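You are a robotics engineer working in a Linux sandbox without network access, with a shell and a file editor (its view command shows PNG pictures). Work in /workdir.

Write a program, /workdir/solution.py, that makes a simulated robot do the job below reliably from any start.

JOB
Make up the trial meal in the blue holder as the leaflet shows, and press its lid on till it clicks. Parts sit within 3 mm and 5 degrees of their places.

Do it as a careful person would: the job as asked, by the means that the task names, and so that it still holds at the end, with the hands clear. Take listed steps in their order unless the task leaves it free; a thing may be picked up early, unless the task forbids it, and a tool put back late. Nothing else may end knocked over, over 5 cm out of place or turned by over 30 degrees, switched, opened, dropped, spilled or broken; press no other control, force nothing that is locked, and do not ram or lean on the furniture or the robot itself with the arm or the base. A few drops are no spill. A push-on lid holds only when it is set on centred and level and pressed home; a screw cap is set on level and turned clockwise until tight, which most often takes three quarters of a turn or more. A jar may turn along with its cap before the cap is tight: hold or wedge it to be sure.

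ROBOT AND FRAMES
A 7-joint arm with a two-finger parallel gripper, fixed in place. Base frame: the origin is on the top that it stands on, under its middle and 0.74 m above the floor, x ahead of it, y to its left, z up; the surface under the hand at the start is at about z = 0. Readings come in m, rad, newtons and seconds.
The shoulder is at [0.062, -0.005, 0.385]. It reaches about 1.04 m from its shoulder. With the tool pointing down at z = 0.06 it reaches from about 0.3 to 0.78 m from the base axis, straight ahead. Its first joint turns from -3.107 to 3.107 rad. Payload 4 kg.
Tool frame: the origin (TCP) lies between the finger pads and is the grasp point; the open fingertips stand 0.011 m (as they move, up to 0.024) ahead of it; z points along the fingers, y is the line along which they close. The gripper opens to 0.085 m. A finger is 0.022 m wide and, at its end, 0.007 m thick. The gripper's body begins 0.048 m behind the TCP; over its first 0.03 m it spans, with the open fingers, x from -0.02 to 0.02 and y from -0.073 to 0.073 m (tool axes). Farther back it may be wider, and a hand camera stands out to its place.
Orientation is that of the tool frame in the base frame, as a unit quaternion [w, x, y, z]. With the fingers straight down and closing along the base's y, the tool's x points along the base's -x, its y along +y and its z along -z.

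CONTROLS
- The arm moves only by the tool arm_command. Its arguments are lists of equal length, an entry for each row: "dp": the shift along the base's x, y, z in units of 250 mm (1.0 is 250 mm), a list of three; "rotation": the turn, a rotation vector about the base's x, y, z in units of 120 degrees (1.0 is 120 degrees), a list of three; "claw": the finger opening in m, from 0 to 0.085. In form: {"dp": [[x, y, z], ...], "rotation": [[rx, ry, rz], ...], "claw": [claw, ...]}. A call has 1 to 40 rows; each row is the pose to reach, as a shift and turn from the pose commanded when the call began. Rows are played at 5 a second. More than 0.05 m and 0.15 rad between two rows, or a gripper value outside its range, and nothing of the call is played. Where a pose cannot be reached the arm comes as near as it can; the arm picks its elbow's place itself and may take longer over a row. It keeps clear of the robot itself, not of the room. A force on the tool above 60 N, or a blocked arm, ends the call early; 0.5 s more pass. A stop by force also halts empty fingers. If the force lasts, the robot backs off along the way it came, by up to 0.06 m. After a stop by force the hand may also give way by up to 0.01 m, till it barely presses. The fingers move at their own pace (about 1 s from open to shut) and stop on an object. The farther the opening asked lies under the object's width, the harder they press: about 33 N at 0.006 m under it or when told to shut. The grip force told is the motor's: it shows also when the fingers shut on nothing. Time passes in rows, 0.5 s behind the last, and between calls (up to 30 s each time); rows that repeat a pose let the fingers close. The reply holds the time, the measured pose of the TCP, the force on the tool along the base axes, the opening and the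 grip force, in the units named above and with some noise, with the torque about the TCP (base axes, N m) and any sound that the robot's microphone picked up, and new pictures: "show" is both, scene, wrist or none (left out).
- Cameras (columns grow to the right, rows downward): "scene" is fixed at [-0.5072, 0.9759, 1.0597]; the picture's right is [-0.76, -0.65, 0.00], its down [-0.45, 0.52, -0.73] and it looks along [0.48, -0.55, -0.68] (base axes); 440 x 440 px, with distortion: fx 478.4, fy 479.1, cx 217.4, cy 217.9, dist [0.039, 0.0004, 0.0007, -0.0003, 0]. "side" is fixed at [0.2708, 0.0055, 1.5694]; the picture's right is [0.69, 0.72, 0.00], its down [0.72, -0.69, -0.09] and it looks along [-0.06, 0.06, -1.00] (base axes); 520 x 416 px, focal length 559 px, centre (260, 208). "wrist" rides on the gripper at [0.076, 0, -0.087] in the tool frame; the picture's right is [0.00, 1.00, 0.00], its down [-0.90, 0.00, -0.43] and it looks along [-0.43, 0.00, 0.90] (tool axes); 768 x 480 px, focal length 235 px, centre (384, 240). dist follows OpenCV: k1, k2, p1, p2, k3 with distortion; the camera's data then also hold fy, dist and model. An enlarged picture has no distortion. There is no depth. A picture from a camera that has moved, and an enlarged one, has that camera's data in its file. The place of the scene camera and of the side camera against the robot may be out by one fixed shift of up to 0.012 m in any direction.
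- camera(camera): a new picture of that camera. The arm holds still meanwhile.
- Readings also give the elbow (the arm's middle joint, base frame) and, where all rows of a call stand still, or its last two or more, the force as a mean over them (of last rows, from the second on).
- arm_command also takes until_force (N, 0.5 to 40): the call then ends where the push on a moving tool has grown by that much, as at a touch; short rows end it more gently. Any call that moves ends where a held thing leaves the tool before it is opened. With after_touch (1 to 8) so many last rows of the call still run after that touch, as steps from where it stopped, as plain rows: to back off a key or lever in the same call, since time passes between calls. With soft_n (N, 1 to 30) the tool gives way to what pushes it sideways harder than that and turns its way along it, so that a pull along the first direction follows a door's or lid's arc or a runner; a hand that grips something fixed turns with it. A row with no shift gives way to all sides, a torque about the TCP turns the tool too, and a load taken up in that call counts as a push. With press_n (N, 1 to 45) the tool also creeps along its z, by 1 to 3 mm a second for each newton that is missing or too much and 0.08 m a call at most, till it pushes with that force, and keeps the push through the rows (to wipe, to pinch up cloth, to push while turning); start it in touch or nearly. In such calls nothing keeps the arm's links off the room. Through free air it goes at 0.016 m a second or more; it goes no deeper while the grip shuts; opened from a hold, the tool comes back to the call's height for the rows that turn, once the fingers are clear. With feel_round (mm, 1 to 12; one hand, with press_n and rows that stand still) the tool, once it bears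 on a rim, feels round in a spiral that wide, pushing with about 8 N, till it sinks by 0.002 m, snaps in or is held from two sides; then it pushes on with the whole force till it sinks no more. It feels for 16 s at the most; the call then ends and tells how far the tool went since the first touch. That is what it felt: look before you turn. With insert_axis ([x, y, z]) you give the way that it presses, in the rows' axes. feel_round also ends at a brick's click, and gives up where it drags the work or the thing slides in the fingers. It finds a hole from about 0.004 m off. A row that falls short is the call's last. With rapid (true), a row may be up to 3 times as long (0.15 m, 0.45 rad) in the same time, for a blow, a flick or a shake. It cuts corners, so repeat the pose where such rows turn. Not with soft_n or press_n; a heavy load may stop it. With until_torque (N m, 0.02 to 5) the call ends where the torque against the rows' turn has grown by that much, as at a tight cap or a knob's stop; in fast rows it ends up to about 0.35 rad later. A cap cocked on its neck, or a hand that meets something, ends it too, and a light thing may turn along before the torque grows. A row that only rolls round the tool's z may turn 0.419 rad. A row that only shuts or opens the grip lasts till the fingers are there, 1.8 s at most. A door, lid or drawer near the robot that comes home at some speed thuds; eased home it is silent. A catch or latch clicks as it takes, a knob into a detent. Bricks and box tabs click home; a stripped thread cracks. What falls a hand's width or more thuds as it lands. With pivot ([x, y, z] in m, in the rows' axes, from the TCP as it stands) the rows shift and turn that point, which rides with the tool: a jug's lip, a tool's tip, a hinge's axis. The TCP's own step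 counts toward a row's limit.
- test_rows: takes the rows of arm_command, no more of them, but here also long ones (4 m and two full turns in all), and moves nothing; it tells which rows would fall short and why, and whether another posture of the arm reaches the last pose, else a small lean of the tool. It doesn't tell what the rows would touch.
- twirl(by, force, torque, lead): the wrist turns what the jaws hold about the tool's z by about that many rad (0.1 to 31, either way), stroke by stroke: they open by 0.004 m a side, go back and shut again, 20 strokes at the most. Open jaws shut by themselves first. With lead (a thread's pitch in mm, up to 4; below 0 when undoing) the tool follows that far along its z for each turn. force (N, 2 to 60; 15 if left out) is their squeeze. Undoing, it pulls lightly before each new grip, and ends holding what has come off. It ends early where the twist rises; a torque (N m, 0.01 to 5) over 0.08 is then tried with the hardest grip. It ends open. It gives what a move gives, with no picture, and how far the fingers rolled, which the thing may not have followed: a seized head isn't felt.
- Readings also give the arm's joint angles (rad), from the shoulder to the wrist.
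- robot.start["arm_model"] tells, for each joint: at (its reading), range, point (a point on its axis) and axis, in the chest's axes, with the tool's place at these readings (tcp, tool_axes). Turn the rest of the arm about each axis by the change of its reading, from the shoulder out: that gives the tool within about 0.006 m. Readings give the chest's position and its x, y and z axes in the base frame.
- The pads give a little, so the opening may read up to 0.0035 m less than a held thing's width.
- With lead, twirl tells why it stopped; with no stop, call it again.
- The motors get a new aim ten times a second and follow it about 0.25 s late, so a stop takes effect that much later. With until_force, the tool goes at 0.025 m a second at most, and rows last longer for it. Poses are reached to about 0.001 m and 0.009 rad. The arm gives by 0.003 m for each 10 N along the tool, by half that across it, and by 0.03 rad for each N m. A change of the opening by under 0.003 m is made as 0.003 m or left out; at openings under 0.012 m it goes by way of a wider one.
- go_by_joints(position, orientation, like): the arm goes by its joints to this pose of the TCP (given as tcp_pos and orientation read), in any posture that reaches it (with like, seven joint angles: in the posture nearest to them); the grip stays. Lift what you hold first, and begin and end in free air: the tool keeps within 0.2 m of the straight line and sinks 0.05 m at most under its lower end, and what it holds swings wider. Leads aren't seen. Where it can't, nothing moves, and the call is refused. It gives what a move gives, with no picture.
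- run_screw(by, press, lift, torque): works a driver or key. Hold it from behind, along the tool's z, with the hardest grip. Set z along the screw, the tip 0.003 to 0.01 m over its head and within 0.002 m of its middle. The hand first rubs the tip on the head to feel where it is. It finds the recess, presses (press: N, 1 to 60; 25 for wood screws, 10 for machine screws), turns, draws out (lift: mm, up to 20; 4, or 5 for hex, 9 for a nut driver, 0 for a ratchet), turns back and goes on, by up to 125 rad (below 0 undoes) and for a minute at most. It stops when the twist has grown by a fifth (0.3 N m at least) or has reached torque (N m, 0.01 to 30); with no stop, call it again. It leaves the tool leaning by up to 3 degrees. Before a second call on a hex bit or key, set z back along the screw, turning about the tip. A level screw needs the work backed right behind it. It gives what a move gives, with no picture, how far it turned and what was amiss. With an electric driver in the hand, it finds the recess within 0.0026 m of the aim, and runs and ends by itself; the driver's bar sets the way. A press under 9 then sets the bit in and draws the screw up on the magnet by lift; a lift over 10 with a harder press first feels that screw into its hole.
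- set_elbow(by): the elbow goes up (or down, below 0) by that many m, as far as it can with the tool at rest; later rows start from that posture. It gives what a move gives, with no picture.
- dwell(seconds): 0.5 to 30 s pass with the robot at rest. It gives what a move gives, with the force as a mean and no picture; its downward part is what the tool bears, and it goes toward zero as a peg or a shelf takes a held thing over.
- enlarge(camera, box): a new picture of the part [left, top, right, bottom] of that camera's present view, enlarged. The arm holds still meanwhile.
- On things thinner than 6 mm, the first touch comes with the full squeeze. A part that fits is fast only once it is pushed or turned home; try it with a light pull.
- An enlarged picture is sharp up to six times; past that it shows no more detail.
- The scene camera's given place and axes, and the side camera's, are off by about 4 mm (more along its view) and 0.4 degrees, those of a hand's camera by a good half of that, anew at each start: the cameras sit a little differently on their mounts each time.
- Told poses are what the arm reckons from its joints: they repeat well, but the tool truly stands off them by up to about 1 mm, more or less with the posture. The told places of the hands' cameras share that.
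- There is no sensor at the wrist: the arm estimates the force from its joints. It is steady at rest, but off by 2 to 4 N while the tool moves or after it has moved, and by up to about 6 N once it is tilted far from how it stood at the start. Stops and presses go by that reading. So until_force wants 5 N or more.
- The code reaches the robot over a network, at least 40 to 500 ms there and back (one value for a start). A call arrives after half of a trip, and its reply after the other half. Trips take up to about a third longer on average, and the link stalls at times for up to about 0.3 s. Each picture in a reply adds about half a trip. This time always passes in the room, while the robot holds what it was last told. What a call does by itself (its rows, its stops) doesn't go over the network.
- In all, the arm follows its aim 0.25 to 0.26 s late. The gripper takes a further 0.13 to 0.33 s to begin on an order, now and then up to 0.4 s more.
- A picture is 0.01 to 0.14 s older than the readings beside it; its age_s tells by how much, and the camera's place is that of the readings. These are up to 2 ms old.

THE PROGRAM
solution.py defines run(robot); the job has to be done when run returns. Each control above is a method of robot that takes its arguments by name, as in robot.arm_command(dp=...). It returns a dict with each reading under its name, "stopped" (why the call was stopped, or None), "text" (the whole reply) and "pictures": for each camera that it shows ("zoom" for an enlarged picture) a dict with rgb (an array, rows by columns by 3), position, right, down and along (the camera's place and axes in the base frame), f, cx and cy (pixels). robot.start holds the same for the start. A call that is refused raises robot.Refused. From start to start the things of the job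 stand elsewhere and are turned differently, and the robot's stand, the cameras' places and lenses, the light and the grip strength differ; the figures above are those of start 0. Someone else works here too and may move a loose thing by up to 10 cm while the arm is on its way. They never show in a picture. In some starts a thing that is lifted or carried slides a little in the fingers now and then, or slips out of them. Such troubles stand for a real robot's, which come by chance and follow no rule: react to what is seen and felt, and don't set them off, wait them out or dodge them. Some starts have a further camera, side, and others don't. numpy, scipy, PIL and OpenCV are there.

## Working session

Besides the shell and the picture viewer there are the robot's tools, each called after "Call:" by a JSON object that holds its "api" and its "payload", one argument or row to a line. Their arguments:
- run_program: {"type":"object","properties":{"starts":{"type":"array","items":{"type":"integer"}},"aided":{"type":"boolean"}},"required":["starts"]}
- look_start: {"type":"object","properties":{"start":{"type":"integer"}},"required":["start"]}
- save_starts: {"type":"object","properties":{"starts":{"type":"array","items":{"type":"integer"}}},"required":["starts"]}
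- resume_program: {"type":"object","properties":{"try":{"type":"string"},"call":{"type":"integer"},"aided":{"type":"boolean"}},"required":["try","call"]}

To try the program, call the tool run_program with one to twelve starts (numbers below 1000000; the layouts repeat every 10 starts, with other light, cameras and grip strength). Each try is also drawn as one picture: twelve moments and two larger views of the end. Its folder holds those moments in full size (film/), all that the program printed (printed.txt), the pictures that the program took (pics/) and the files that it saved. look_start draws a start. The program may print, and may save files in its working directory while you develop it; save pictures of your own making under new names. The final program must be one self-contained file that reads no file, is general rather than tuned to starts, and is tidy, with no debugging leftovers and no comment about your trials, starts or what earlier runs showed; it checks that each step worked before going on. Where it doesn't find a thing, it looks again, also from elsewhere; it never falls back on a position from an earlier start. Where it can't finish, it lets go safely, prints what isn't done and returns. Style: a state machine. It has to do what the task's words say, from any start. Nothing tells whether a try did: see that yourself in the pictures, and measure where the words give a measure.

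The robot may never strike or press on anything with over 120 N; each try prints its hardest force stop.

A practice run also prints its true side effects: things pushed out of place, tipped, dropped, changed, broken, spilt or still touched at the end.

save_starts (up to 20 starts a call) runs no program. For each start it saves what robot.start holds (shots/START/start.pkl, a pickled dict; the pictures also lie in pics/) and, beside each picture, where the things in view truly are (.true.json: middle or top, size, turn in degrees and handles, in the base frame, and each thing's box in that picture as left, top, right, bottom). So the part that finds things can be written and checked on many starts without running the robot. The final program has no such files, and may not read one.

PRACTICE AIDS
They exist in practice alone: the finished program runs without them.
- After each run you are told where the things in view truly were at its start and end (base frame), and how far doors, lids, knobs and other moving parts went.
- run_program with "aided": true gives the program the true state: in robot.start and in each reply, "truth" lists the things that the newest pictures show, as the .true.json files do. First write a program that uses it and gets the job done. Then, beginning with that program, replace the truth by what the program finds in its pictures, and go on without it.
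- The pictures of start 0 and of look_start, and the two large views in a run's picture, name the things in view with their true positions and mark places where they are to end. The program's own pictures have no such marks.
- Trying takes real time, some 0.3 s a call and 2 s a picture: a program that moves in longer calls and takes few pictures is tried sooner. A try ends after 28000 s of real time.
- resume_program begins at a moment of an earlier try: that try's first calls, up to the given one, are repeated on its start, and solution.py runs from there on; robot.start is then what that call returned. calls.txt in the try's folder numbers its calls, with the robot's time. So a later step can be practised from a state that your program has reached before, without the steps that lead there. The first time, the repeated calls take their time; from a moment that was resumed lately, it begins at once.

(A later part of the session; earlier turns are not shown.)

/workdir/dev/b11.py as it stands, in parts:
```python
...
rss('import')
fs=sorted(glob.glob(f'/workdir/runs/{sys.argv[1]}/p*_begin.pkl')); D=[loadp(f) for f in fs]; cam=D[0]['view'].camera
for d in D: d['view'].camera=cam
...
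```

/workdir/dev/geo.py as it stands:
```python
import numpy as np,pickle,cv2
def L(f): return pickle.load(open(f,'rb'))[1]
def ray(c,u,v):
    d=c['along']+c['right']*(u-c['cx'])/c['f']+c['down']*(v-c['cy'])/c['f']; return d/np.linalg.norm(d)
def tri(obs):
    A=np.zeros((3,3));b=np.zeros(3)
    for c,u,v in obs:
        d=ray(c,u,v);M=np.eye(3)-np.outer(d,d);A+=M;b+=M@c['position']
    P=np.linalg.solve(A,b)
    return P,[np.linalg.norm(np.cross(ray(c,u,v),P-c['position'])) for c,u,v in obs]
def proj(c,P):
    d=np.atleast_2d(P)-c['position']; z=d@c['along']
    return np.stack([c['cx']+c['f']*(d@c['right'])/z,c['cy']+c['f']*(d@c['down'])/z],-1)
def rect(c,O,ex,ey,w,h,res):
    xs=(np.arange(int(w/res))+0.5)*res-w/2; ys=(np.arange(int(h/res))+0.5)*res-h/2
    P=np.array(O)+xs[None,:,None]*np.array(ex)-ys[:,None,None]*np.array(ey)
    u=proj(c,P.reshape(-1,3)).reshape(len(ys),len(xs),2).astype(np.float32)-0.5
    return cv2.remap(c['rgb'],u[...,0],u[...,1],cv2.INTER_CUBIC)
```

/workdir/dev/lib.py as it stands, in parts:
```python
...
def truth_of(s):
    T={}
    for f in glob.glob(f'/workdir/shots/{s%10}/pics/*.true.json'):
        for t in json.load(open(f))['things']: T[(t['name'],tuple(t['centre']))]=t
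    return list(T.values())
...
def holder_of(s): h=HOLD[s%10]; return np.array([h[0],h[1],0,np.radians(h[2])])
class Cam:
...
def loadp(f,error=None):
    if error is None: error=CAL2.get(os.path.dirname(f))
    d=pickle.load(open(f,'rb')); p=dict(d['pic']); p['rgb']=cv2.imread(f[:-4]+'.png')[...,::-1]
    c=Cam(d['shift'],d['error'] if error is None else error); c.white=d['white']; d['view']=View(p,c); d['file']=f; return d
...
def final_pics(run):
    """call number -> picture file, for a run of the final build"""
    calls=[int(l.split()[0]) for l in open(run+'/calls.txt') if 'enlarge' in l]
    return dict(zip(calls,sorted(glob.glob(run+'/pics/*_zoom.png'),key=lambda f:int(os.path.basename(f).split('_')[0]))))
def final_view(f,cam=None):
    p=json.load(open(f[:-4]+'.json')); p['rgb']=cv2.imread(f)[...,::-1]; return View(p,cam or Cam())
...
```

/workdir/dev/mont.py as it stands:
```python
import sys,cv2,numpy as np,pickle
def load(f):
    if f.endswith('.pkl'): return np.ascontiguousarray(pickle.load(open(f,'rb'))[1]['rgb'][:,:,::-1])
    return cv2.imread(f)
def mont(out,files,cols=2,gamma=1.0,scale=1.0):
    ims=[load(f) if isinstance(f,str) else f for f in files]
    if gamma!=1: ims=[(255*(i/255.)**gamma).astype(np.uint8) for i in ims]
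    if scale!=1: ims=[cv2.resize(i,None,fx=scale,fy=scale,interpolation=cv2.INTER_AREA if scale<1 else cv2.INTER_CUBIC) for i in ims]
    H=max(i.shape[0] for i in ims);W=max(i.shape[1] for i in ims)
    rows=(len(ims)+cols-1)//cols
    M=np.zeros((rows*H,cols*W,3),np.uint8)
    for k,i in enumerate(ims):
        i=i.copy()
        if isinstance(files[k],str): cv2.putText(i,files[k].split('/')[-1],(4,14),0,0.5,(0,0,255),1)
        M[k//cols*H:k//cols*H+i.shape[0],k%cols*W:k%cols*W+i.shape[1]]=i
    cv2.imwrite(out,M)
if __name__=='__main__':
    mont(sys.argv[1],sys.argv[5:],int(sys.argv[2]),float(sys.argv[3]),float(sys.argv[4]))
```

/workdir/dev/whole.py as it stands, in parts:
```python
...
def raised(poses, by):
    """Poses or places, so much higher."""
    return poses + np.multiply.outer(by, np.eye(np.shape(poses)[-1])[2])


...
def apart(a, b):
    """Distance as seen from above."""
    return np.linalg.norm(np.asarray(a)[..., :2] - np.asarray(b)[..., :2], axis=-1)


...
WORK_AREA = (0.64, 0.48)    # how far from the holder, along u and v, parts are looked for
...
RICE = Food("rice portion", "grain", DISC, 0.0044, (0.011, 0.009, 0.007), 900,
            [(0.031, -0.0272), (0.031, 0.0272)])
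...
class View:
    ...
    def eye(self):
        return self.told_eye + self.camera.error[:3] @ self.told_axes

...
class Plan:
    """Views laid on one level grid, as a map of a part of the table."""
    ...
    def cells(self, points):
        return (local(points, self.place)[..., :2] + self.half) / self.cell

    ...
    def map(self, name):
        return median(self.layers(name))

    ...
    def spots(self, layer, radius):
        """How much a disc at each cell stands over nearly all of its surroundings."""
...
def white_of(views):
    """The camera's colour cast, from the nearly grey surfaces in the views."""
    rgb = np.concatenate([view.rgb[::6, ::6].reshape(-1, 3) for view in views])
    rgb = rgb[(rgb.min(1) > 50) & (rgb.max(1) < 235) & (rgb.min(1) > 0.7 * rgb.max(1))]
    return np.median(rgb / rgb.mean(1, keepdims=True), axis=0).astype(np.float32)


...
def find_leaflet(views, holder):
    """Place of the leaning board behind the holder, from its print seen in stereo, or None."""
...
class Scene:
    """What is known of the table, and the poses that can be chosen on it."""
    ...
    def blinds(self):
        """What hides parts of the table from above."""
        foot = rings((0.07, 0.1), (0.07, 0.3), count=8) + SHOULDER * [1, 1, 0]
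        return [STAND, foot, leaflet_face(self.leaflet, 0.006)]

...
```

```bash
cd /workdir; sed -n 1,140p src/6_plan.py; cat dev/r68.py; cat dev/lib.py
```

```text
# -------------------------------------------------------------------------------------- plans

HEADINGS = np.radians(np.arange(0, 360, 15))
LEANS = np.radians([0, 4, 8, 12, 16, 20, 25, -6, -12, -18, -24])
FEW_LEANS = np.radians([0, 12, -12, 25, -24])
ALL_LEANS = np.r_[LEANS, np.radians([32, -32, 40, -40, 48, -48])]   # for want of anything better
SHIFTS = (0, 0.003, -0.003, 0.005, -0.005)      # how far off the pads' middle a piece may be taken
PLAYS = ((0.016, 0), (0.007, 2), (0.002, 10))   # of the open fingers round a piece, with the risks
DROPS = np.r_[np.arange(0.0005, 0.016, 0.001), np.arange(0.017, 0.04, 0.003)]
MOST_LEAN = 0.72    # of the hand, to set upright what it has taken askew
LET_GO = 0.0035     # how much wider than a piece the fingers open to let it go
PUSH_COST = 11.0    # what speaks against putting a piece down beside its slot and pushing it there
# Ways to push, as opening, tool point, heading against the push, and lean: with the pad of one
# open finger, or with the edge of the shut fingers.
PUSHERS = ([(width, (0, side * width / 2, tip(width)), -side * np.pi / 2, lean)
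            for lean in FEW_LEANS for width in (OPEN, 0.070) for side in (1, -1)]
           + [(0.0, (side * 0.011, 0, tip(0.0)), (side < 0) * np.pi, lean)
              for lean in FEW_LEANS for side in (1, -1) if side * lean <= 0])
# How far beside and above a ball's middle the shut fingertips are when they touch it.
BALL_TOUCHES = ((0.0188, 0.007), (0.0169, 0.010), (0.0154, 0.0115), (0.014, 0.0122))
DOUBTFUL = 0.027    # a piece that scored less may not be there


@dataclass
class Load:
    """What the hand holds."""
    body: np.ndarray    # its points in its own axes
    foot: np.ndarray    # the origin of these, in tool axes
    yaw: float = 0.0    # against the hand's heading
    lean: float = 0.0   # of the hand, at which it is level

    @classmethod
    def taken(cls, body, place, pose):
        heading, lean, _ = angles_of(turn(*place[3:]).T @ turn(*pose[3:]))
        return cls(body, (place[:3] - pose[:3]) @ hand_axes(pose), -heading, lean)

    def slid(self, by):
        return replace(self, foot=self.foot + [by, 0, 0])

    def leaning(self, lean):
        """The same, to be put down with the hand at another lean."""
        body = (self.points() - self.foot) @ hand_axes([0, 0, 0, 0, lean]).T
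        return Load(body, self.foot, 0.0, lean)

    def points(self):
        """Its points in tool axes."""
        return self.body @ turn(self.yaw).T @ hand_axes([0, 0, 0, 0, self.lean]) + self.foot

    def balls(self):
        points = self.points()
        if len(points) < 16:
            points = np.concatenate([a + np.outer([0, 0.25, 0.5, 0.75], b - a)
                                     for a, b in sides_of(points)])
        return np.pad(points[::len(points) // 49 + 1], ((0, 0), (0, 1)))

    def pose_for(self, place):
        """The hand's pose at which it stands level at this place."""
        return poses_with(self.foot, place[:3], [place[3] - self.yaw], [self.lean])[0]


def camera_pixels(poses, points):
    """Where the points show in the hand camera's whole picture at these poses."""
    ahead = ((points - poses[..., None, :3]) @ hand_axes(poses) - CAMERA_AT) @ CAMERA_AXES.T
    return CAMERA_SIZE / 2 + CAMERA_FOCAL * ahead[..., :2] / ahead[..., 2:].clip(1e-3)


def strain(poses):
    """What speaks against poses for the arm's sake."""
    return (0.6 * np.abs(polar(poses)[..., 3]) + 2 * ~reachable(poses, 0.1)
            + 2 * posture(poses)[..., 4] ** 2)


def awkward(lean, shift):
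    """What speaks against taking a piece with the hand leaning, or off the middle of the pads."""
    return 4 * abs(lean) + 800 * abs(shift)


def righting(piece, grasps):
    """The leans at which a piece taken at these poses is most upright, and the tilts left then."""
    x, _, z = np.moveaxis(piece.axes[:, 2] @ hand_axes(grasps), -1, 0)
    leans = np.arctan2(-x, -z).clip(-MOST_LEAN, MOST_LEAN)
    return leans, np.arccos((-x * np.sin(leans) - z * np.cos(leans)).clip(-1, 1))


@dataclass
class Scene:
    """What is known of the table, and the poses that can be chosen on it."""
    holder: np.ndarray = None
    leaflet: np.ndarray = None
    tray: np.ndarray = None
    lid: np.ndarray = None
    table: Plan = None
    mats: list = field(default_factory=list)
    loose: list = field(default_factory=list)       # pieces on the table
    inside: list = field(default_factory=list)      # pieces in the seated tray
    used: list = field(default_factory=list)        # the latest spots chosen on the table
    blocked: list = field(default_factory=list)     # poses that the fingers did not get down to

    def solids(self, but=None, give=0.0):
        solids = ROBOT + self.mats + [piece.solid(give) for piece in self.loose + self.inside
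                                      if piece is not but and piece.score > DOUBTFUL]
        for place, solids_of in ((self.holder, holder_solids), (self.leaflet, leaflet_solids),
                                 (self.tray, tray_solids), (self.lid, lid_solids)):
            if place is not None and place is not but:
                solids = solids + solids_of(place)
        return solids

    def near(self, point, but=None, give=0.0):
        return [solid for solid in self.solids(but, give)
                if solid.distance(point + np.outer([0, 0.15], UP)).min() < 0.15]

    def blinds(self):
        """What hides parts of the table from above."""
        foot = rings((0.07, 0.1), (0.07, 0.3), count=8) + SHOULDER * [1, 1, 0]
        return [STAND, foot, leaflet_face(self.leaflet, 0.006)]

    def in_holder(self, piece):
        return (np.abs(local(piece.foot, self.holder)[:2]) < HOLDER[:, :2].max(0) - 0.005).all()

    def filling(self, food):
        """Each slot of a food, with the piece in the tray that belongs there or None."""
        frame = np.r_[(self.tray[:3] + raised(self.holder, HOLDER_FLOOR)[:3]) / 2, self.tray[3]]
        slots = put(np.c_[food.slots, [TRAY_FLOOR] * len(food.slots)], frame)
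        pieces = [piece for piece in self.inside if piece.food is food]
        costs = [apart(slots, piece.foot).clip(0, 0.005) + 1e-5 * np.arange(len(slots))
                 for piece in pieces]
        pairs = zip(*linear_sum_assignment(np.reshape(costs, (-1, len(slots)))))
        owners = {k: pieces[i] for i, k in pairs}
        return [(slot, owners.get(k)) for k, slot in enumerate(slots)]

    def out_of_place(self, piece):
        """How far a piece in the tray lies from the nearest slot for its food."""
        return apart(piece.food.slots, local(piece.foot, self.tray)).min()

    def has_room(self, piece, feet, overlap):
        """Whether a piece would be clear of all else on these feet, but for so much overlap."""
        radius, half = piece.food.radius, piece.food.height / 2
        ends = {side * (half - overlap) * np.hypot(*piece.axes[:2, 2]) for side in (1, -1)}
        girth = rings(*[(radius - overlap, end) for end in ends], count=16) @ piece.axes.T
        points = np.reshape(feet, (-1, 1, 3)) + girth + UP * half
import sys; sys.path.insert(0,'/workdir/dev')
from lib import *
run='/workdir/runs/058_start68'; P=final_pics(run); ims=[]
p0=np.array([0.114,-0.345,0.024]); out=[]
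for n,f in P.items():
    j=json.load(open(f[:-4]+'.json')); j['rgb']=np.zeros((480,768,3)); v=View(j,Cam()); px=v.pixels(p0)
    if (px>0).all() and (px<(768,480)).all() and v.eye[2]<0.6 and n>500: out.append((n,px,v.focal/np.linalg.norm(p0-v.eye),v.eye))
cam=Cam(); cam.white=white_of([final_view(P[k]) for k in list(P)[:11]]); print(cam.white, list(P)[-110:])
for n,px,s,e in out:
    v=final_view(P[n],cam); im=cv2.imread(P[n]); cv2.putText(im,f'{n} z{e[2]:.2f}',(5,30),0,1,(0,0,255),2)
    ims.append(cv2.resize(np.vstack([im,gray(v.signal('grain'),0,0.13)]),None,fx=0.55,fy=0.55))
print(len(ims)); ims=ims[:3]
cv2.imwrite('/workdir/v/a.png',np.hstack(ims))
K=list(P); h=holder_of(68); V0=[final_view(P[k],cam) for k in K[:11]]; leaf=find_leaflet(V0,h); print('leaflet',leaf)
for k in K[-92:]:
    j=json.load(open(P[k][:-4]+'.json')); print(k,np.round(j['position'],2).tolist(),round(j['f']),end='; ')
V=[final_view(P[k],cam) for k in K if 568<=k<=635]
plan=Plan(V,raised(h,0.024),WORK_AREA,0.0025,Scene(leaflet=leaf).blinds())
print([(p.food.name,p.foot,round(float(p.score),3)) for p in find_pieces(plan,True)])
c=np.round(plan.cells(p0)).astype(int); Ls=plan.layers('grain'); print(Ls[:,c[1],c[0]])
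cv2.imwrite('/workdir/v/a.png',np.hstack([gray(plan.map('grain'),-0.03,0.13),gray(plan.map('line'),4,7),gray(plan.spots(plan.map('grain'),RICE.radius),-0.03,0.1)]))
import sys,glob,pickle,json,time,re
sys.path.insert(0,'/workdir/dev')
src=''.join(open(f).read() for f in sorted(glob.glob('/workdir/src/[0-9]*.py')))
open('/workdir/dev/whole.py','w').write(src)
from whole import *
from mont import mont
from geo import L
np.set_printoptions(precision=3,suppress=True,linewidth=200)
def truth_of(s):
    T={}
    for f in glob.glob(f'/workdir/shots/{s%10}/pics/*.true.json'):
        for t in json.load(open(f))['things']: T[(t['name'],tuple(t['centre']))]=t
    return list(T.values())
HOLD={0:(.24,.2,-90),2:(.24,.2,-90),3:(.24,.2,-90),4:(.24,.15,-90),8:(.24,.15,-90),1:(.3111,-.0283,-135),7:(.3111,-.0283,-135),5:(.3818,.0424,-135),6:(.3818,.0424,-135),9:(.3818,.0424,-135)}
def holder_of(s): h=HOLD[s%10]; return np.array([h[0],h[1],0,np.radians(h[2])])
class Cam:
    def __init__(s,shift=0,e=None): s.shift=shift; s.error=np.zeros(6) if e is None else e; s.white=np.ones(3,np.float32)
def gray(m,lo,hi): return cv2.cvtColor((np.nan_to_num((m-lo)/(hi-lo)).clip(0,1)*255).astype(np.uint8),cv2.COLOR_GRAY2BGR)
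def draw(v,body,sig=None,reach=0.003,usable=None,gamma=0.8):
    im=np.ascontiguousarray((255*(np.nan_to_num(v.rgb)/255)**gamma)[...,::-1].astype(np.uint8))
    h=cv2.convexHull((v.pixels(body)*8-4).astype(np.int32)); cv2.polylines(im,[h],True,(0,255,255),1,cv2.LINE_AA,3)
    if sig:
        for p in Outline(v,body,sig,reach,usable).found: cv2.circle(im,tuple((p*8-4).astype(int)),12,(255,0,255),-1,cv2.LINE_AA,3)
    return im
import os
CAL2=pickle.load(open('/workdir/dev/cal2.pkl','rb')) if os.path.exists('/workdir/dev/cal2.pkl') else {}
def loadp(f,error=None):
    if error is None: error=CAL2.get(os.path.dirname(f))
    d=pickle.load(open(f,'rb')); p=dict(d['pic']); p['rgb']=cv2.imread(f[:-4]+'.png')[...,::-1]
    c=Cam(d['shift'],d['error'] if error is None else error); c.white=d['white']; d['view']=View(p,c); d['file']=f; return d
def metas(pattern):
    for f in sorted(glob.glob(pattern)):
        d=pickle.load(open(f,'rb')); d['file']=f; yield d
def near(T,name,p):
    T=[t for t in T if name in t['name']]
    return min(T,key=lambda t:apart(t['centre'],p)) if T else None
FOODS={f.name:f for f in RECIPE}
def final_pics(run):
    """call number -> picture file, for a run of the final build"""
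    calls=[int(l.split()[0]) for l in open(run+'/calls.txt') if 'enlarge' in l]
    return dict(zip(calls,sorted(glob.glob(run+'/pics/*_zoom.png'),key=lambda f:int(os.path.basename(f).split('_')[0]))))
def final_view(f,cam=None):
    p=json.load(open(f[:-4]+'.json')); p['rgb']=cv2.imread(f)[...,::-1]; return View(p,cam or Cam())
def sheet(run,calls,cols=3,size=(520,330)):
    P=final_pics(run); ims=[]
    for n in calls:
        im=cv2.resize(cv2.imread(P[n]),size); cv2.putText(im,str(n),(5,25),0,0.9,(0,255,255),2); ims.append(im)
    ims+=[ims[0]*0]*(-len(ims)%cols)
    cv2.imwrite('/workdir/v/a.png',np.vstack([np.hstack(ims[i:i+cols]) for i in range(0,len(ims),cols)]))
def final_meta(run):
    s=int(run.split('start')[1]); P=final_pics(run); cam=Camera(pickle.load(open(f'/workdir/shots/{s}/start.pkl','rb')))
    V=[final_view(P[k],cam) for k in list(P)[:15]]; cam.white=white_of(V[:11]); h=holder_of(s); leaf=find_leaflet(V[:11],h)
    h,fit=fit_holder(V[11:14],V[14],h)
    lid=find_lid(Plan(V[:11],raised(h,0.005),WORK_AREA,0.0025,Scene(leaflet=leaf).blinds()))
    return cam,dict(shift=cam.shift.tolist(),error=cam.error.tolist(),white=cam.white.tolist(),holder=h.tolist(),tray=raised(h,HOLDER_FLOOR).tolist(),lid=lid.tolist(),leaflet=leaf.tolist(),width=0.035)
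```

```bash
cd /workdir; sed -n 200,352p src/4_find.py; cat runs/058_start68/printed.txt | tail -30; ls dev | tr '\n' ' '
```

```text
        back = np.c_[turn(yaw)[:2, :2], plan.half / plan.cell - turn(yaw)[:2, :2].sum(1) * side / 2]
        turned = cv2.warpAffine(stack, back, (side, side), flags=cv2.WARP_INVERSE_MAP + 1)
        cos, sin = np.float32([np.cos(2 * yaw), np.sin(2 * yaw)])
        crosswise = turned[..., 0] * cos + turned[..., 1] * sin
        length, width = (1.9 * half).astype(int)
        ends, sides = cv2.blur(crosswise, (1, width)), cv2.blur(-crosswise, (length, 1))
        four = ([np.roll(ends, round(k * half[0]), 1) for k in (-1, 1)]
                + [np.roll(sides, round(k * half[1]), 0) for k in (-1, 1)])
        score = np.prod(np.clip(four, 0.003, None), axis=0) ** 0.25
        score *= cv2.blur(turned[..., 2], (length, width)) > 0.8
        row, column = np.unravel_index(score.argmax(), score.shape)
        if score.max() > best[0]:
            x, y, _ = put(np.r_[back @ [column, row, 1] * plan.cell - plan.half, 0], plan.place)
            best = (score.max(), np.array([x, y, 0, plan.place[3] + yaw]))
    return best[1]


def find_mats(plan):
    """The strongly coloured boards that parts lie on, as obstacles."""
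    coloured = (plan.map("tint") > 0.25) & ~(plan.map("blue") > 0.06)
    coloured = cv2.morphologyEx(coloured.astype(np.uint8), cv2.MORPH_CLOSE, np.ones((3, 3)))
    wider_than_food = np.ones((round(0.04 / plan.cell),) * 2)
    count, labels = cv2.connectedComponents(
        cv2.morphologyEx(coloured, cv2.MORPH_OPEN, wider_than_food))
    mats = []
    for label in range(1, count):
        (x, y), (a, b), degrees = plan.rectangle(labels == label)
        if 0.09 < min(a, b) and max(a, b) < 0.32:
            mats.append(Solid((x, y, 0), (a / 2, b / 2, MAT_TOP + 0.001),
                              turn(np.radians(degrees)), 0.003))
    return mats


def peaks_of(plan, scores, least):
    """Pieces at the peaks of each food's map of scores, the plainest first."""
    peaks, pieces = [], []
    for food, score in scores.items():
        score = cv2.GaussianBlur(np.nan_to_num(score), (0, 0), 0.002 / plan.cell)
        highest = ndimage.maximum_filter(score, round(food.radius / plan.cell))
        peaks += [Piece(food, plan.points[row, column] * [1, 1, 0], score[row, column])
                  for row, column in np.argwhere((score == highest) & (score > least))]
    for peak in sorted(peaks, key=lambda peak: -peak.score):
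        if all(apart(peak.foot, other.foot) > 0.7 * (peak.food.radius + other.food.radius)
               for other in pieces):
            pieces.append(peak)
            top = peak.foot + UP * plan.place[2]
            if peak.food is MEATBALL and redness(plan.views, top) > 0.345:
                peak.food = GRAVY
    return pieces


def redness(views, point):
    """How strong the colour round a point is; gravy's is stronger than meat's."""
    ring = rings((0.004, 0), (0.008, 0), (0.011, 0), count=12) + point
    r, g, b = np.concatenate([np.exp(view.sample("colour", ring)) - 20 for view in views]).T
    return np.nanpercentile(np.r_[(r - b) / (r + g + b + 1), 0], 90)


def find_pieces(plan, close):
    """The portions of food that lie on the table.  From afar, rice shows only as a pale spot."""
    scores = {food: plan.spots(plan.map(food.signal), food.radius)
              for food in (MEATBALL, PEAS) + (RICE,) * close}
    pieces = peaks_of(plan, scores, 0.03)
    if not close:
        pale = peaks_of(plan, {RICE: plan.spots(plan.map("cream"), 0.9 * RICE.radius)}, 0.015)
        pieces += [hint for hint in pale if all(apart(hint.foot, p.foot) > 0.03 for p in pieces)]
    return pieces


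def find_contents(views, tray):
    """The portions of food that lie in or on the tray, close as they may be to one another."""
    def within(points, margin):
        return (np.abs(local(points, tray)[..., :2]) < np.add(TRAY_INSIDE, margin)).all(-1)

    plan = Plan(views, raised(tray, 0.022), np.add(TRAY_INSIDE, 0.035), 0.001)
    dark, red = plan.map("dark"), plan.map("red") > 0.06
    green = ndimage.binary_fill_holes((plan.map("green") > 0.02) & (dark < 0.81))
    limit = np.where(plan.map("grain") > 0.03, 0.7, 0.42 * within(plan.points, 0.012))
    pale = (dark < limit) & ~red & ~green & ~(plan.map("blue") > 0.06)
    scores = {}
    for food, mask in ((MEATBALL, red), (PEAS, green), (RICE, pale)):
        size = round(2 * food.radius / plan.cell) | 1
        disc = cv2.getStructuringElement(cv2.MORPH_ELLIPSE, (size, size))
        scores[food] = cv2.filter2D(mask / disc.sum(), -1, disc * 1.0,
                                    borderType=cv2.BORDER_CONSTANT)
    scores[RICE] *= 1.15    # on its edge, it covers less than the others do
    return [piece for piece in peaks_of(plan, scores, 0.65) if within(piece.foot, 0.016)]


def recognise(pieces, known):
    """The pieces, with what is known of those that lay in the same places before."""
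    for piece, old in itertools.product(pieces, known):
        if apart(old.foot, piece.foot) < 0.012 and old.food.signal == piece.food.signal:
            piece.food, piece.sure, piece.attempts = old.food, old.sure, old.attempts
    return pieces


def shows(view, piece):
    """Whether the colour or the grain of a piece shows where it should lie."""
    food = piece.food
    points = rings((0.35 * food.radius, 0), (0.7 * food.radius, 0), count=16)
    values = view.sample(food.signal, points + piece.foot + UP * 0.7 * food.height)
    return (values > 0.06).mean() > 0.3


def stages_for(signal):
    return [(signal, 0.009), (signal, 0.004), ("colour", 0.002)]


def fit_piece(views, piece, stages, free=2):
    """A piece fitted to its silhouettes in x and y (2), in z too (3), or in its tilt too (5)."""
    guess = np.r_[piece.foot, np.divide(piece.tilt, 50)]

    def piece_at(values, score=1.0):
        values = np.r_[values, guess[free:]]
        return Piece(piece.food, values[:3], score, values[3:] * 50)

    return piece_at(*fit_body(views, lambda values: piece_at(values).body, guess[:free], stages,
                              prior=lambda values: (values[3:] - guess[3:free]) / 0.004))


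def locate(views, food, feet, levels, stages):
    """How a portion lies near one of the feet: flat on one of the levels, unless clearly not."""
    def best(feet, tilts, free):
        return max((fit_piece(views, Piece(food, foot, tilt=tilt), stages, free)
                    for foot in feet for tilt in tilts),
                   key=lambda fit: fit.score + 0.04 * fit.axes[2, 2])

    def either_way(tilt):
        """Both ways up for a pellet; the other portions are alike at top and bottom."""
        angle = np.hypot(*tilt)
        ways = [tilt, tilt * (1 - np.pi / angle) if angle else np.array([np.pi, 0])]
        return ways if food is GRAVY else [ways[int(angle > np.pi / 2)]]

    loose = best(feet, [np.zeros(2)], 3)
    flat = best([np.r_[loose.foot[:2], z] for z in levels], either_way(loose.tilt), 2)
    if food is not MEATBALL:
        askew = best(feet, np.r_[rings((0.6, 0), count=6), rings((1.5, 0), count=8)[:4]][:, :2], 5)
        askew = best([askew.foot], either_way(askew.tilt), 5)
        loose = askew if abs(askew.axes[2, 2]) < 0.985 else loose
    lifted = loose.foot[2] > flat.foot[2] + 0.0035
    return loose if loose.score > flat.score + (0.03 if lifted else 0.09) else flat


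def identify(views, piece, feet, levels, stages):
    """What a piece is, by its shape and colour, and how it lies."""
    def merit(fit):
        return fit.score + 3 * (0.36 - redness(views, fit.middle)) * (fit.food is MEATBALL)

    return max((locate(views, food, feet, levels, stages) for food in RECIPE if piece.may_be(food)),
               key=merit)
place_food: stopped in row 10: the held thing left the tool; the commanded pose is now the measured one
place_food: stopped in row 17: the held thing left the tool; the commanded pose is now the measured one
fetch_food: stopped in row 6: the held thing left the tool; the commanded pose is now the measured one
looking for the rice portion
looking for the rice portion
looking for the rice portion
looking for the rice portion
looking for the rice portion
Not done: a rice portion is missing; a pea portion is missing; a pea portion is missing; a pea portion is missing; the lid is not pressed home.
a1.py a10.py a2.py a3.py a4.py a5.py a6.py a7.py a8.py a9.py b1.py b10.py b11.py b12.npy b12.py b13.py b14.py b15.py b16.py b17.py b18.py b19.py b2.py b3.py b4.py b5.py b6.py b7.py b8.py b9.py build.sh c1.py c2.py cal.pkl cal2.pkl cover.py d1.py d2.py d3.py e1.py e2.py e3.py e4.py e5.py ed.py explib.py f1.py f10.py f10_0.pkl f10_1.pkl f11.py f2.py f3.py f4.py f5.py f6.py f7.py f8.py f9.py fake.py fall.py fall2.py fall3.py final.py final_032.py final_058.py g1.py g2.py g3.py g4.py g5.py geo.py grips.py h1.py h2.py h3.pkl h3.py h4.py h5.pkl h5.py hooks.py judge.py lib.py m1.py m2.py m63.py mats.pkl meta.py mk_mats.py mm.py mont.py nud.py old_whole.py order0.pkl order1.pkl order4.pkl order5.pkl p0.py p1.py q1.py q2.py q3.py q4.py q5.py q6.py r68.py recal.py s1.py sh.sh strays.py stress0.py stress1.py stress2.py t1.py t10.py t11.py t12.py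 t13.py t14.py t15.py t16.py t17.py t18.py t19.py t2.py t3.py t4.py t5.py t6.py t7.py t8.py t9.py top.py whole.py x.py 
```

```bash
cd /workdir; ls runs | sed 's/_start.*//' | uniq -c | tr '\n' ' '; echo; ls -d runs/05[5-8]_start* | tr '\n' ' '; grep -l cream dev/*.py | tr '\n' ' '; echo; cat dev/hooks.py | head -70; python3 - <<E
import sys; sys.path.insert(0,'/workdir/dev')
from lib import *
for s in range(10): print(s,[np.round(t['centre'],3).tolist() for t in truth_of(s) if 'rice' in t['name']], sorted(Counter(t['name'] for t in truth_of(s)).items()) if s in (0,8) else '')
E
```

```text
      1 002       1 003       1 004       1 005       1 006       1 007       1 008       1 009      10 010       1 011       1 012       1 013       2 014       8 015       2 016       1 017       1 018       1 019       1 020      10 021       1 022       1 023       1 024       1 025       1 026       1 027       1 028       1 029       1 030       7 031       6 032       1 033       1 035       7 036       4 037       6 038       6 039       4 040       1 041       1 042       1 043       7 044       7 045       1 046       1 047       1 048       1 049       1 050       1 051       1 052       1 053       6 054       4 055       4 056       6 057       6 058 
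runs/055_start150 runs/055_start151 runs/055_start154 runs/055_start155 runs/056_start150 runs/056_start151 runs/056_start154 runs/056_start155 runs/057_start144 runs/057_start145 runs/057_start148 runs/057_start152 runs/057_start153 runs/057_start156 runs/058_start65 runs/058_start66 runs/058_start67 runs/058_start68 runs/058_start69 runs/058_start70 dev/final_032.py dev/final_058.py dev/old_whole.py dev/t19.py dev/t5.py dev/whole.py 


# ======================= development hooks (not part of the final program) =======================
import pickle as _pk, sys as _sys, traceback as _tb, json as _json, os as _os, time as _time
np.set_printoptions(precision=4, suppress=True, linewidth=250)
_LOG = open('log.txt', 'w', buffering=1)
_S = dict(n=0, state='', t=0.0, job=None, truth=None)
def log(*a): print(f"{_S['t']:6.1f}", *a, file=_LOG)
class _Spy:
    def __init__(s, r): s.r = r; s.start = r.start; s.Refused = r.Refused; s.calls = 0
    def __getattr__(s, name):
        f = getattr(s.r, name)
        def call(**kw):
            s.calls += 1
            try: o = f(**kw)
            except s.Refused as e:
                log('REFUSED', name, e); raise
            _S['t'] = o.get('time_s', _S['t'])
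            if 'truth' in o: _S['truth'] = o['truth']
            if name in ('arm_command', 'go_by_joints'):
                extra = {k: v for k, v in kw.items() if k not in ('dp', 'rotation', 'claw', 'like', 'position', 'orientation')}
                log(f'  #{s.calls}', name[:3], len(kw.get('dp', [])), extra or '', o['tcp_pos'], 'w', o['gripper_width'], o['grip_force'], 'F', o['wrist_force'], 'q', np.round(o['joint angles'], 2).tolist(), (o['stopped'] or '')[:70], o.get('heard', ''), 'REACH' if 'out of reach' in o['text'] else '')
            for cam, p in o.get('pictures', {}).items():
                j = _S['job']; c = j.scene; n = f"p{s.calls:04d}_{_S['state']}"
                cv2.imwrite(n + '.png', p['rgb'][..., ::-1], [cv2.IMWRITE_PNG_COMPRESSION, 1])
                _pk.dump(dict(pic={k: v for k, v in p.items() if k != 'rgb'}, truth=o.get('truth'), shift=j.camera.shift, error=j.camera.error.copy(), white=j.camera.white, pose=j.arm.pose, width=j.arm.reading['gripper_width'],
                              food=j.piece.food.name if j.piece else None, foot=j.piece.foot.copy() if j.piece else None, slot=j.slot, spot=j.spot, load=None if j.load is None else (j.load.foot.copy(), j.load.yaw, j.load.lean),
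                              holder=c.holder, tray=c.tray, lid=c.lid, leaflet=c.leaflet, t=_S['t']), open(n + '.pkl', 'wb'))
                log(f'  #{s.calls} PIC', n)
            return o
        return call
def _near(name, p):
    T = [t for t in (_S['truth'] or []) if name in t['name']]
    if not T or p is None: return ''
    t = min(T, key=lambda t: apart(t['centre'], p))
    return f"err {np.round((np.array(p[:2]) - t['centre'][:2]) * 1000, 1)} z {t['foot_top_z'][0]} tilt {t['tilt']} yaw {t['yaw']}"
def _uv(p, slot, c): return np.round(((p - slot) @ turn(c.tray[3]))[:2] * 1000, 1).tolist()
def _wrap(name):
    f = getattr(Job, name)
    def state(self):
        c = self.scene
        _S['state'], _S['job'] = name, self; log('STATE', name, (self.piece.food.name, self.piece.foot) if self.piece else ''); c0 = _time.process_time()
        try: return f(self)
        except Trouble as e:
            log('TROUBLE', name, e); raise
        finally:
            if name in ('begin', 'survey', 'search'):
                log(' holder', c.holder, 'err', self.camera.error, 'leaflet', c.leaflet, 'tray', c.tray, 'lid', c.lid, 'mats', [(m.centre, np.round(m.half, 3)) for m in c.mats])
                for p in c.loose: log('   ', p.food.name, p.foot, round(float(p.score), 3), _near(p.food.name, p.foot))
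            if name == 'inspect' and self.seated:
                log(' tray', np.round(local(c.tray[:3], c.holder)[:2] * 1000, 1), round(np.degrees(wrap(c.tray[3] - c.holder[3])), 1), _near('tray', c.tray))
                log(' inside', len(c.inside), ' '.join(f"{fd.name[0]}{k}{_uv(p.foot, s, c)}{'' if p.score > 0.6 else '?%.2f' % p.score}" for fd in RECIPE for k, (s, p) in enumerate(c.filling(fd)) if p))
            if name == 'fetch_food' and self.piece and self.load is not None:
                log(' piece', self.piece.foot, np.round(self.piece.tilt, 2), _near(self.piece.food.name, self.piece.foot), 'grip', self.arm.opening, self.arm.reading['grip_force'], 'lean', round(np.degrees(self.arm.pose[4])), 'foot', self.load and self.load.foot)
            if _time.process_time() - c0 > 3: log(' cpu', round(_time.process_time() - c0, 1))
    state.__name__ = name
    setattr(Job, name, state)
for _n in 'retrieve begin survey search fetch_tray seat_tray inspect examine fetch_food place_food put_aside nudge fetch_lid press_lid check_lid recover finish'.split():
    if hasattr(Job, _n): _wrap(_n)
def _tap(cls, name, show):
    f = getattr(cls, name)
    def g(*a, **k):
        r = f(*a, **k); log('  ', name, show(r, *a)); return r
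    setattr(cls, name, g)
_tap(Job, 'slide', lambda r, *a: np.round(r * 1000, 1))
_tap(Job, 'lower_flat', lambda r, *a: round(r * 1000, 1))
_tap(Job, 'carry_food', lambda r, j, spot: f"off {_uv(spot, j.slot, j.scene) if j.slot is not None else spot} drop {1000 * ((r[:3] + hand_axes(r) @ j.load.foot)[2] - spot[2]):.1f} hd {np.degrees(wrap(r[3] - j.scene.holder[3])):.0f} lean {np.degrees(r[4]):.0f}")
_ff = fit_flat
def fit_flat(views, flat, place, *a):
    r = _ff(views, flat, place, *a)
0 [[0.342, -0.268, 0.02], [0.057, -0.2, 0.012]] [('clear lid', 1), ('four-part tray', 1), ('frozen meatball', 6), ('gravy pellet', 3), ('pea portion', 3), ('rice portion', 2)]
1 [[0.088, -0.509, 0.012], [0.014, -0.243, 0.022]] 
2 [[0.39, -0.252, 0.022], [0.182, -0.162, 0.022]] 
3 [[0.233, -0.158, 0.022], [0.052, -0.25, 0.022]] 
4 [[0.516, -0.226, 0.012], [0.195, -0.212, 0.022]] 
5 [[0.244, -0.448, 0.012], [0.112, -0.203, 0.022]] 
6 [[-0.015, -0.309, 0.012], [0.077, -0.159, 0.022]] 
7 [[0.253, -0.497, 0.012], [0.176, -0.554, 0.012]] 
8 [[0.458, -0.302, 0.012], [0.114, -0.345, 0.012]] [('clear lid', 1), ('four-part tray', 1), ('frozen meatball', 6), ('gravy pellet', 3), ('pea portion', 3), ('rice portion', 2)]
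9 [[0.24, -0.457, 0.012], [0.072, -0.16, 0.022]] 
```

```bash
cd /workdir/dev; cat > rice1.py <<'E'
import sys; sys.path.insert(0,'/workdir/dev')
from lib import *
out={}; seen=set()
for run in sorted(glob.glob('/workdir/runs/0*_start*'),reverse=True):
    try: s=int(run.split('start')[1].split('_')[0])
    except: continue
    if s in seen or int(os.path.basename(run)[:3])<14: continue
    try:
        F=sorted(glob.glob(run+'/p*_begin.pkl'))
        if len(F)>=15:
            later=[f for f in sorted(glob.glob(run+'/p*.pkl')) if 'begin' not in f][0]
            m=pickle.load(open(later,'rb'))
            V=[]
            for f in F[:11]:
                d=loadp(f,m['error']); d['view'].camera.white=m['white']; V.append(d['view'])
            h,leaf=m['holder'],m['leaflet']
        else:
            P=final_pics(run); 
            if len(P)<15: continue
            cam=Cam(); V=[final_view(P[k],cam) for k in list(P)[:11]]; cam.white=white_of(V); h=holder_of(s); leaf=find_leaflet(V,h)
        if min(v.eye[2] for v in V)<0.55: continue
        plan=Plan(V,raised(h,0.024),WORK_AREA,0.0025,Scene(leaflet=leaf).blinds())
        out[s]=dict(run=run,place=plan.place,leaf=leaf,maps={k:plan.map(k).astype(np.float16) for k in ('cream','light','line','red','green','tint','dark','blue')}, col=plan.map('colour').astype(np.float16))
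        seen.add(s); print(s,end=' ',flush=True)
    except Exception as e: print('!',run,repr(e)[:80])
pickle.dump(out,open('/tmp/rice_maps.pkl','wb'))
E
time python3 rice1.py 2>&1 | tail -20
```

```text
70 69 68 67 66 65 156 153 152 148 145 144 155 154 151 150 142 141 134 140 139 138 137 136 135 133 132 131 130 125 127 126 111 124 120 118 113 112 117 116 110 115 114 106 105 104 103 102 101 100 64 63 62 61 60 59 58 57 56 55 54 53 52 51 50 49 ! /workdir/runs/021_start48 IndexError('list index out of range')
47 46 45 44 43 42 41 40 39 38 37 36 35 34 33 32 31 30 
real	3m27.975s
user	3m30.546s
sys	0m12.304s
```

```bash
cd /workdir/dev; cat > rice2.py <<'E'
import sys; sys.path.insert(0,'/workdir/dev')
from lib import *
D=pickle.load(open('/tmp/rice_maps.pkl','rb'))
tiles=[]; rows=[]
for s,d in sorted(D.items()):
    plan=Plan([],d['place'],WORK_AREA,0.0025)
    M={k:v.astype(np.float32) for k,v in d['maps'].items()}
    R=[np.array(t['centre']) for t in truth_of(s) if 'rice' in t['name']]
    sc={k:cv2.GaussianBlur(np.nan_to_num(plan.spots(M[k],0.9*RICE.radius)),(0,0),0.8) for k in ('cream','light')}
    line=f'{s:4d}'
    for r in R:
        near_=apart(plan.points,r)<0.012
        line+='  | '+' '.join(f'{k} {sc[k][near_].max():6.3f}' for k in sc)+(' mat' if r[2]>0.015 else '    ')
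        c=np.round(plan.cells(r)).astype(int)
        t=(np.exp(d['col'].astype(np.float32))-20)[max(0,c[1]-20):c[1]+20,max(0,c[0]-20):c[0]+20]
        t=cv2.resize(np.nan_to_num(t).clip(0,255).astype(np.uint8)[...,::-1],(80,80)); cv2.putText(t,str(s),(0,10),0,0.35,(0,0,255),1); tiles.append(t)
    rows.append(line)
print('\n'.join(rows))
tiles+=[tiles[0]*0]*(-len(tiles)%16)
cv2.imwrite('/workdir/v/a.png',np.vstack([np.hstack(tiles[i:i+16]) for i in range(0,len(tiles),16)]))
E
python3 rice2.py
```

```text
  30  | cream  0.068 light -0.023 mat  | cream  0.086 light  0.369    
  31  | cream  0.058 light  0.030      | cream  0.099 light  0.557 mat
  32  | cream  0.069 light  0.119 mat  | cream  0.094 light  0.685 mat
  33  | cream  0.097 light  0.625 mat  | cream  0.063 light  0.525 mat
  34  | cream  0.074 light  0.277      | cream  0.105 light  0.769 mat
  35  | cream  0.035 light  0.196      | cream  0.059 light  0.728 mat
  36  | cream  0.050 light  0.064      | cream  0.080 light  0.695 mat
  37  | cream  0.064 light  0.325      | cream  0.069 light  0.199    
  38  | cream  0.072 light  0.172      | cream  0.069 light  0.179    
  39  | cream  0.049 light  0.231      | cream  0.085 light  0.723 mat
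  40  | cream  0.071 light  0.015 mat  | cream  0.064 light  0.414    
  41  | cream  0.069 light  0.013      | cream  0.105 light  0.605 mat
  42  | cream  0.028 light  0.077 mat  | cream  0.093 light  0.601 mat
  43  | cream  0.094 light  0.663 mat  | cream  0.091 light  0.657 mat
  44  | cream  0.054 light  0.291      | cream  0.092 light  0.792 mat
  45  | cream  0.061 light  0.259      | cream  0.087 light  0.731 mat
  46  | cream  0.036 light  0.131      | cream  0.084 light  0.773 mat
  47  | cream  0.020 light  0.283      | cream  0.028 light  0.169    
  49  | cream  0.020 light  0.188      | cream  0.078 light  0.737 mat
  50  | cream  0.069 light  0.004 mat  | cream  0.073 light  0.389    
  51  | cream  0.067 light  0.040      | cream  0.100 light  0.679 mat
  52  | cream  0.059 light  0.041 mat  | cream  0.094 light  0.652 mat
  53  | cream  0.087 light  0.626 mat  | cream  0.079 light  0.555 mat
  54  | cream  0.035 light  0.278      | cream  0.103 light  0.748 mat
  55  | cream  0.068 light  0.263      | cream  0.089 light  0.770 mat
  56  | cream  0.046 light  0.125      | cream  0.071 light  0.738 mat
  57  | cream  0.059 light  0.326      | cream  0.064 light  0.235    
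  58  | cream  0.061 light  0.134      | cream  0.056 light  0.164    
  59  | cream  0.012 light  0.267      | cream  0.082 light  0.734 mat
  60  | cream  0.098 light -0.027 mat  | cream  0.089 light  0.483    
  61  | cream  0.047 light  0.101      | cream  0.083 light  0.660 mat
  62  | cream  0.089 light  0.128 mat  | cream  0.114 light  0.659 mat
  63  | cream  0.093 light  0.610 mat  | cream  0.090 light  0.554 mat
  64  | cream  0.046 light  0.346      | cream  0.095 light  0.761 mat
  65  | cream  0.053 light  0.193      | cream  0.085 light  0.703 mat
  66  | cream  0.059 light  0.096      | cream  0.085 light  0.710 mat
  67  | cream  0.063 light  0.296      | cream  0.064 light  0.200    
  68  | cream  0.014 light  0.088      | cream  0.015 light  0.151    
  69  | cream  0.052 light  0.287      | cream  0.078 light  0.737 mat
  70  | cream  0.069 light -0.036 mat  | cream  0.080 light  0.376    
 100  | cream  0.053 light -0.031 mat  | cream  0.078 light  0.382    
 101  | cream  0.060 light  0.015      | cream  0.103 light  0.720 mat
 102  | cream  0.059 light  0.056 mat  | cream  0.091 light  0.781 mat
 103  | cream  0.090 light  0.596 mat  | cream  0.085 light  0.545 mat
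 104  | cream  0.040 light  0.333      | cream  0.094 light  0.818 mat
 105  | cream  0.010 light  0.231      | cream  0.033 light  0.755 mat
 106  | cream  0.058 light  0.105      | cream  0.090 light  0.752 mat
 110  | cream  0.016 light -0.008 mat  | cream  0.051 light  0.358    
 111  | cream  0.012 light -0.010      | cream  0.088 light  0.671 mat
 112  | cream  0.068 light  0.063 mat  | cream  0.098 light  0.667 mat
 113  | cream  0.089 light  0.709 mat  | cream  0.086 light  0.665 mat
 114  | cream  0.064 light  0.346      | cream  0.104 light  0.752 mat
 115  | cream  0.044 light  0.204      | cream  0.065 light  0.722 mat
 116  | cream  0.038 light  0.089      | cream  0.083 light  0.737 mat
 117  | cream  0.077 light  0.314      | cream  0.094 light  0.157    
 118  | cream  0.082 light  0.210      | cream  0.088 light  0.201    
 120  | cream  0.078 light  0.008 mat  | cream  0.072 light  0.423    
 124  | cream  0.073 light  0.334      | cream  0.101 light  0.782 mat
 125  | cream -0.003 light -0.015      | cream  0.000 light -0.026 mat
 126  | cream  0.063 light  0.156      | cream  0.091 light  0.786 mat
 127  | cream  0.070 light  0.316      | cream  0.077 light  0.227    
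 130  | cream  0.094 light -0.003 mat  | cream  0.086 light  0.364    
 131  | cream  0.069 light  0.035      | cream  0.096 light  0.730 mat
 132  | cream  0.087 light  0.067 mat  | cream  0.107 light  0.719 mat
 133  | cream  0.093 light  0.665 mat  | cream  0.089 light  0.571 mat
 134  | cream  0.070 light  0.341      | cream  0.102 light  0.803 mat
 135  | cream  0.074 light  0.330      | cream  0.082 light  0.829 mat
 136  | cream  0.066 light  0.101      | cream  0.082 light  0.743 mat
 137  | cream  0.059 light  0.288      | cream  0.062 light  0.187    
 138  | cream  0.057 light  0.129      | cream  0.058 light  0.139    
 139  | cream  0.063 light  0.260      | cream  0.093 light  0.751 mat
 140  | cream  0.082 light -0.033 mat  | cream  0.085 light  0.392    
 141  | cream  0.051 light  0.033      | cream  0.089 light  0.687 mat
 142  | cream  0.015 light  0.081 mat  | cream  0.079 light  0.701 mat
 144  | cream  0.050 light  0.293      | cream  0.092 light  0.791 mat
 145  | cream  0.053 light  0.273      | cream  0.074 light  0.735 mat
 148  | cream  0.038 light  0.159      | cream  0.036 light  0.182    
 150  | cream  0.081 light -0.000 mat  | cream  0.086 light  0.422    
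 151  | cream  0.044 light  0.031      | cream  0.108 light  0.663 mat
 152  | cream  0.067 light  0.150 mat  | cream  0.097 light  0.690 mat
 153  | cream  0.098 light  0.640 mat  | cream  0.086 light  0.567 mat
 154  | cream  0.078 light  0.319      | cream  0.091 light  0.753 mat
 155  | cream  0.046 light  0.238      | cream  0.074 light  0.726 mat
 156  | cream  0.045 light  0.103      | cream  0.079 light  0.731 mat
```

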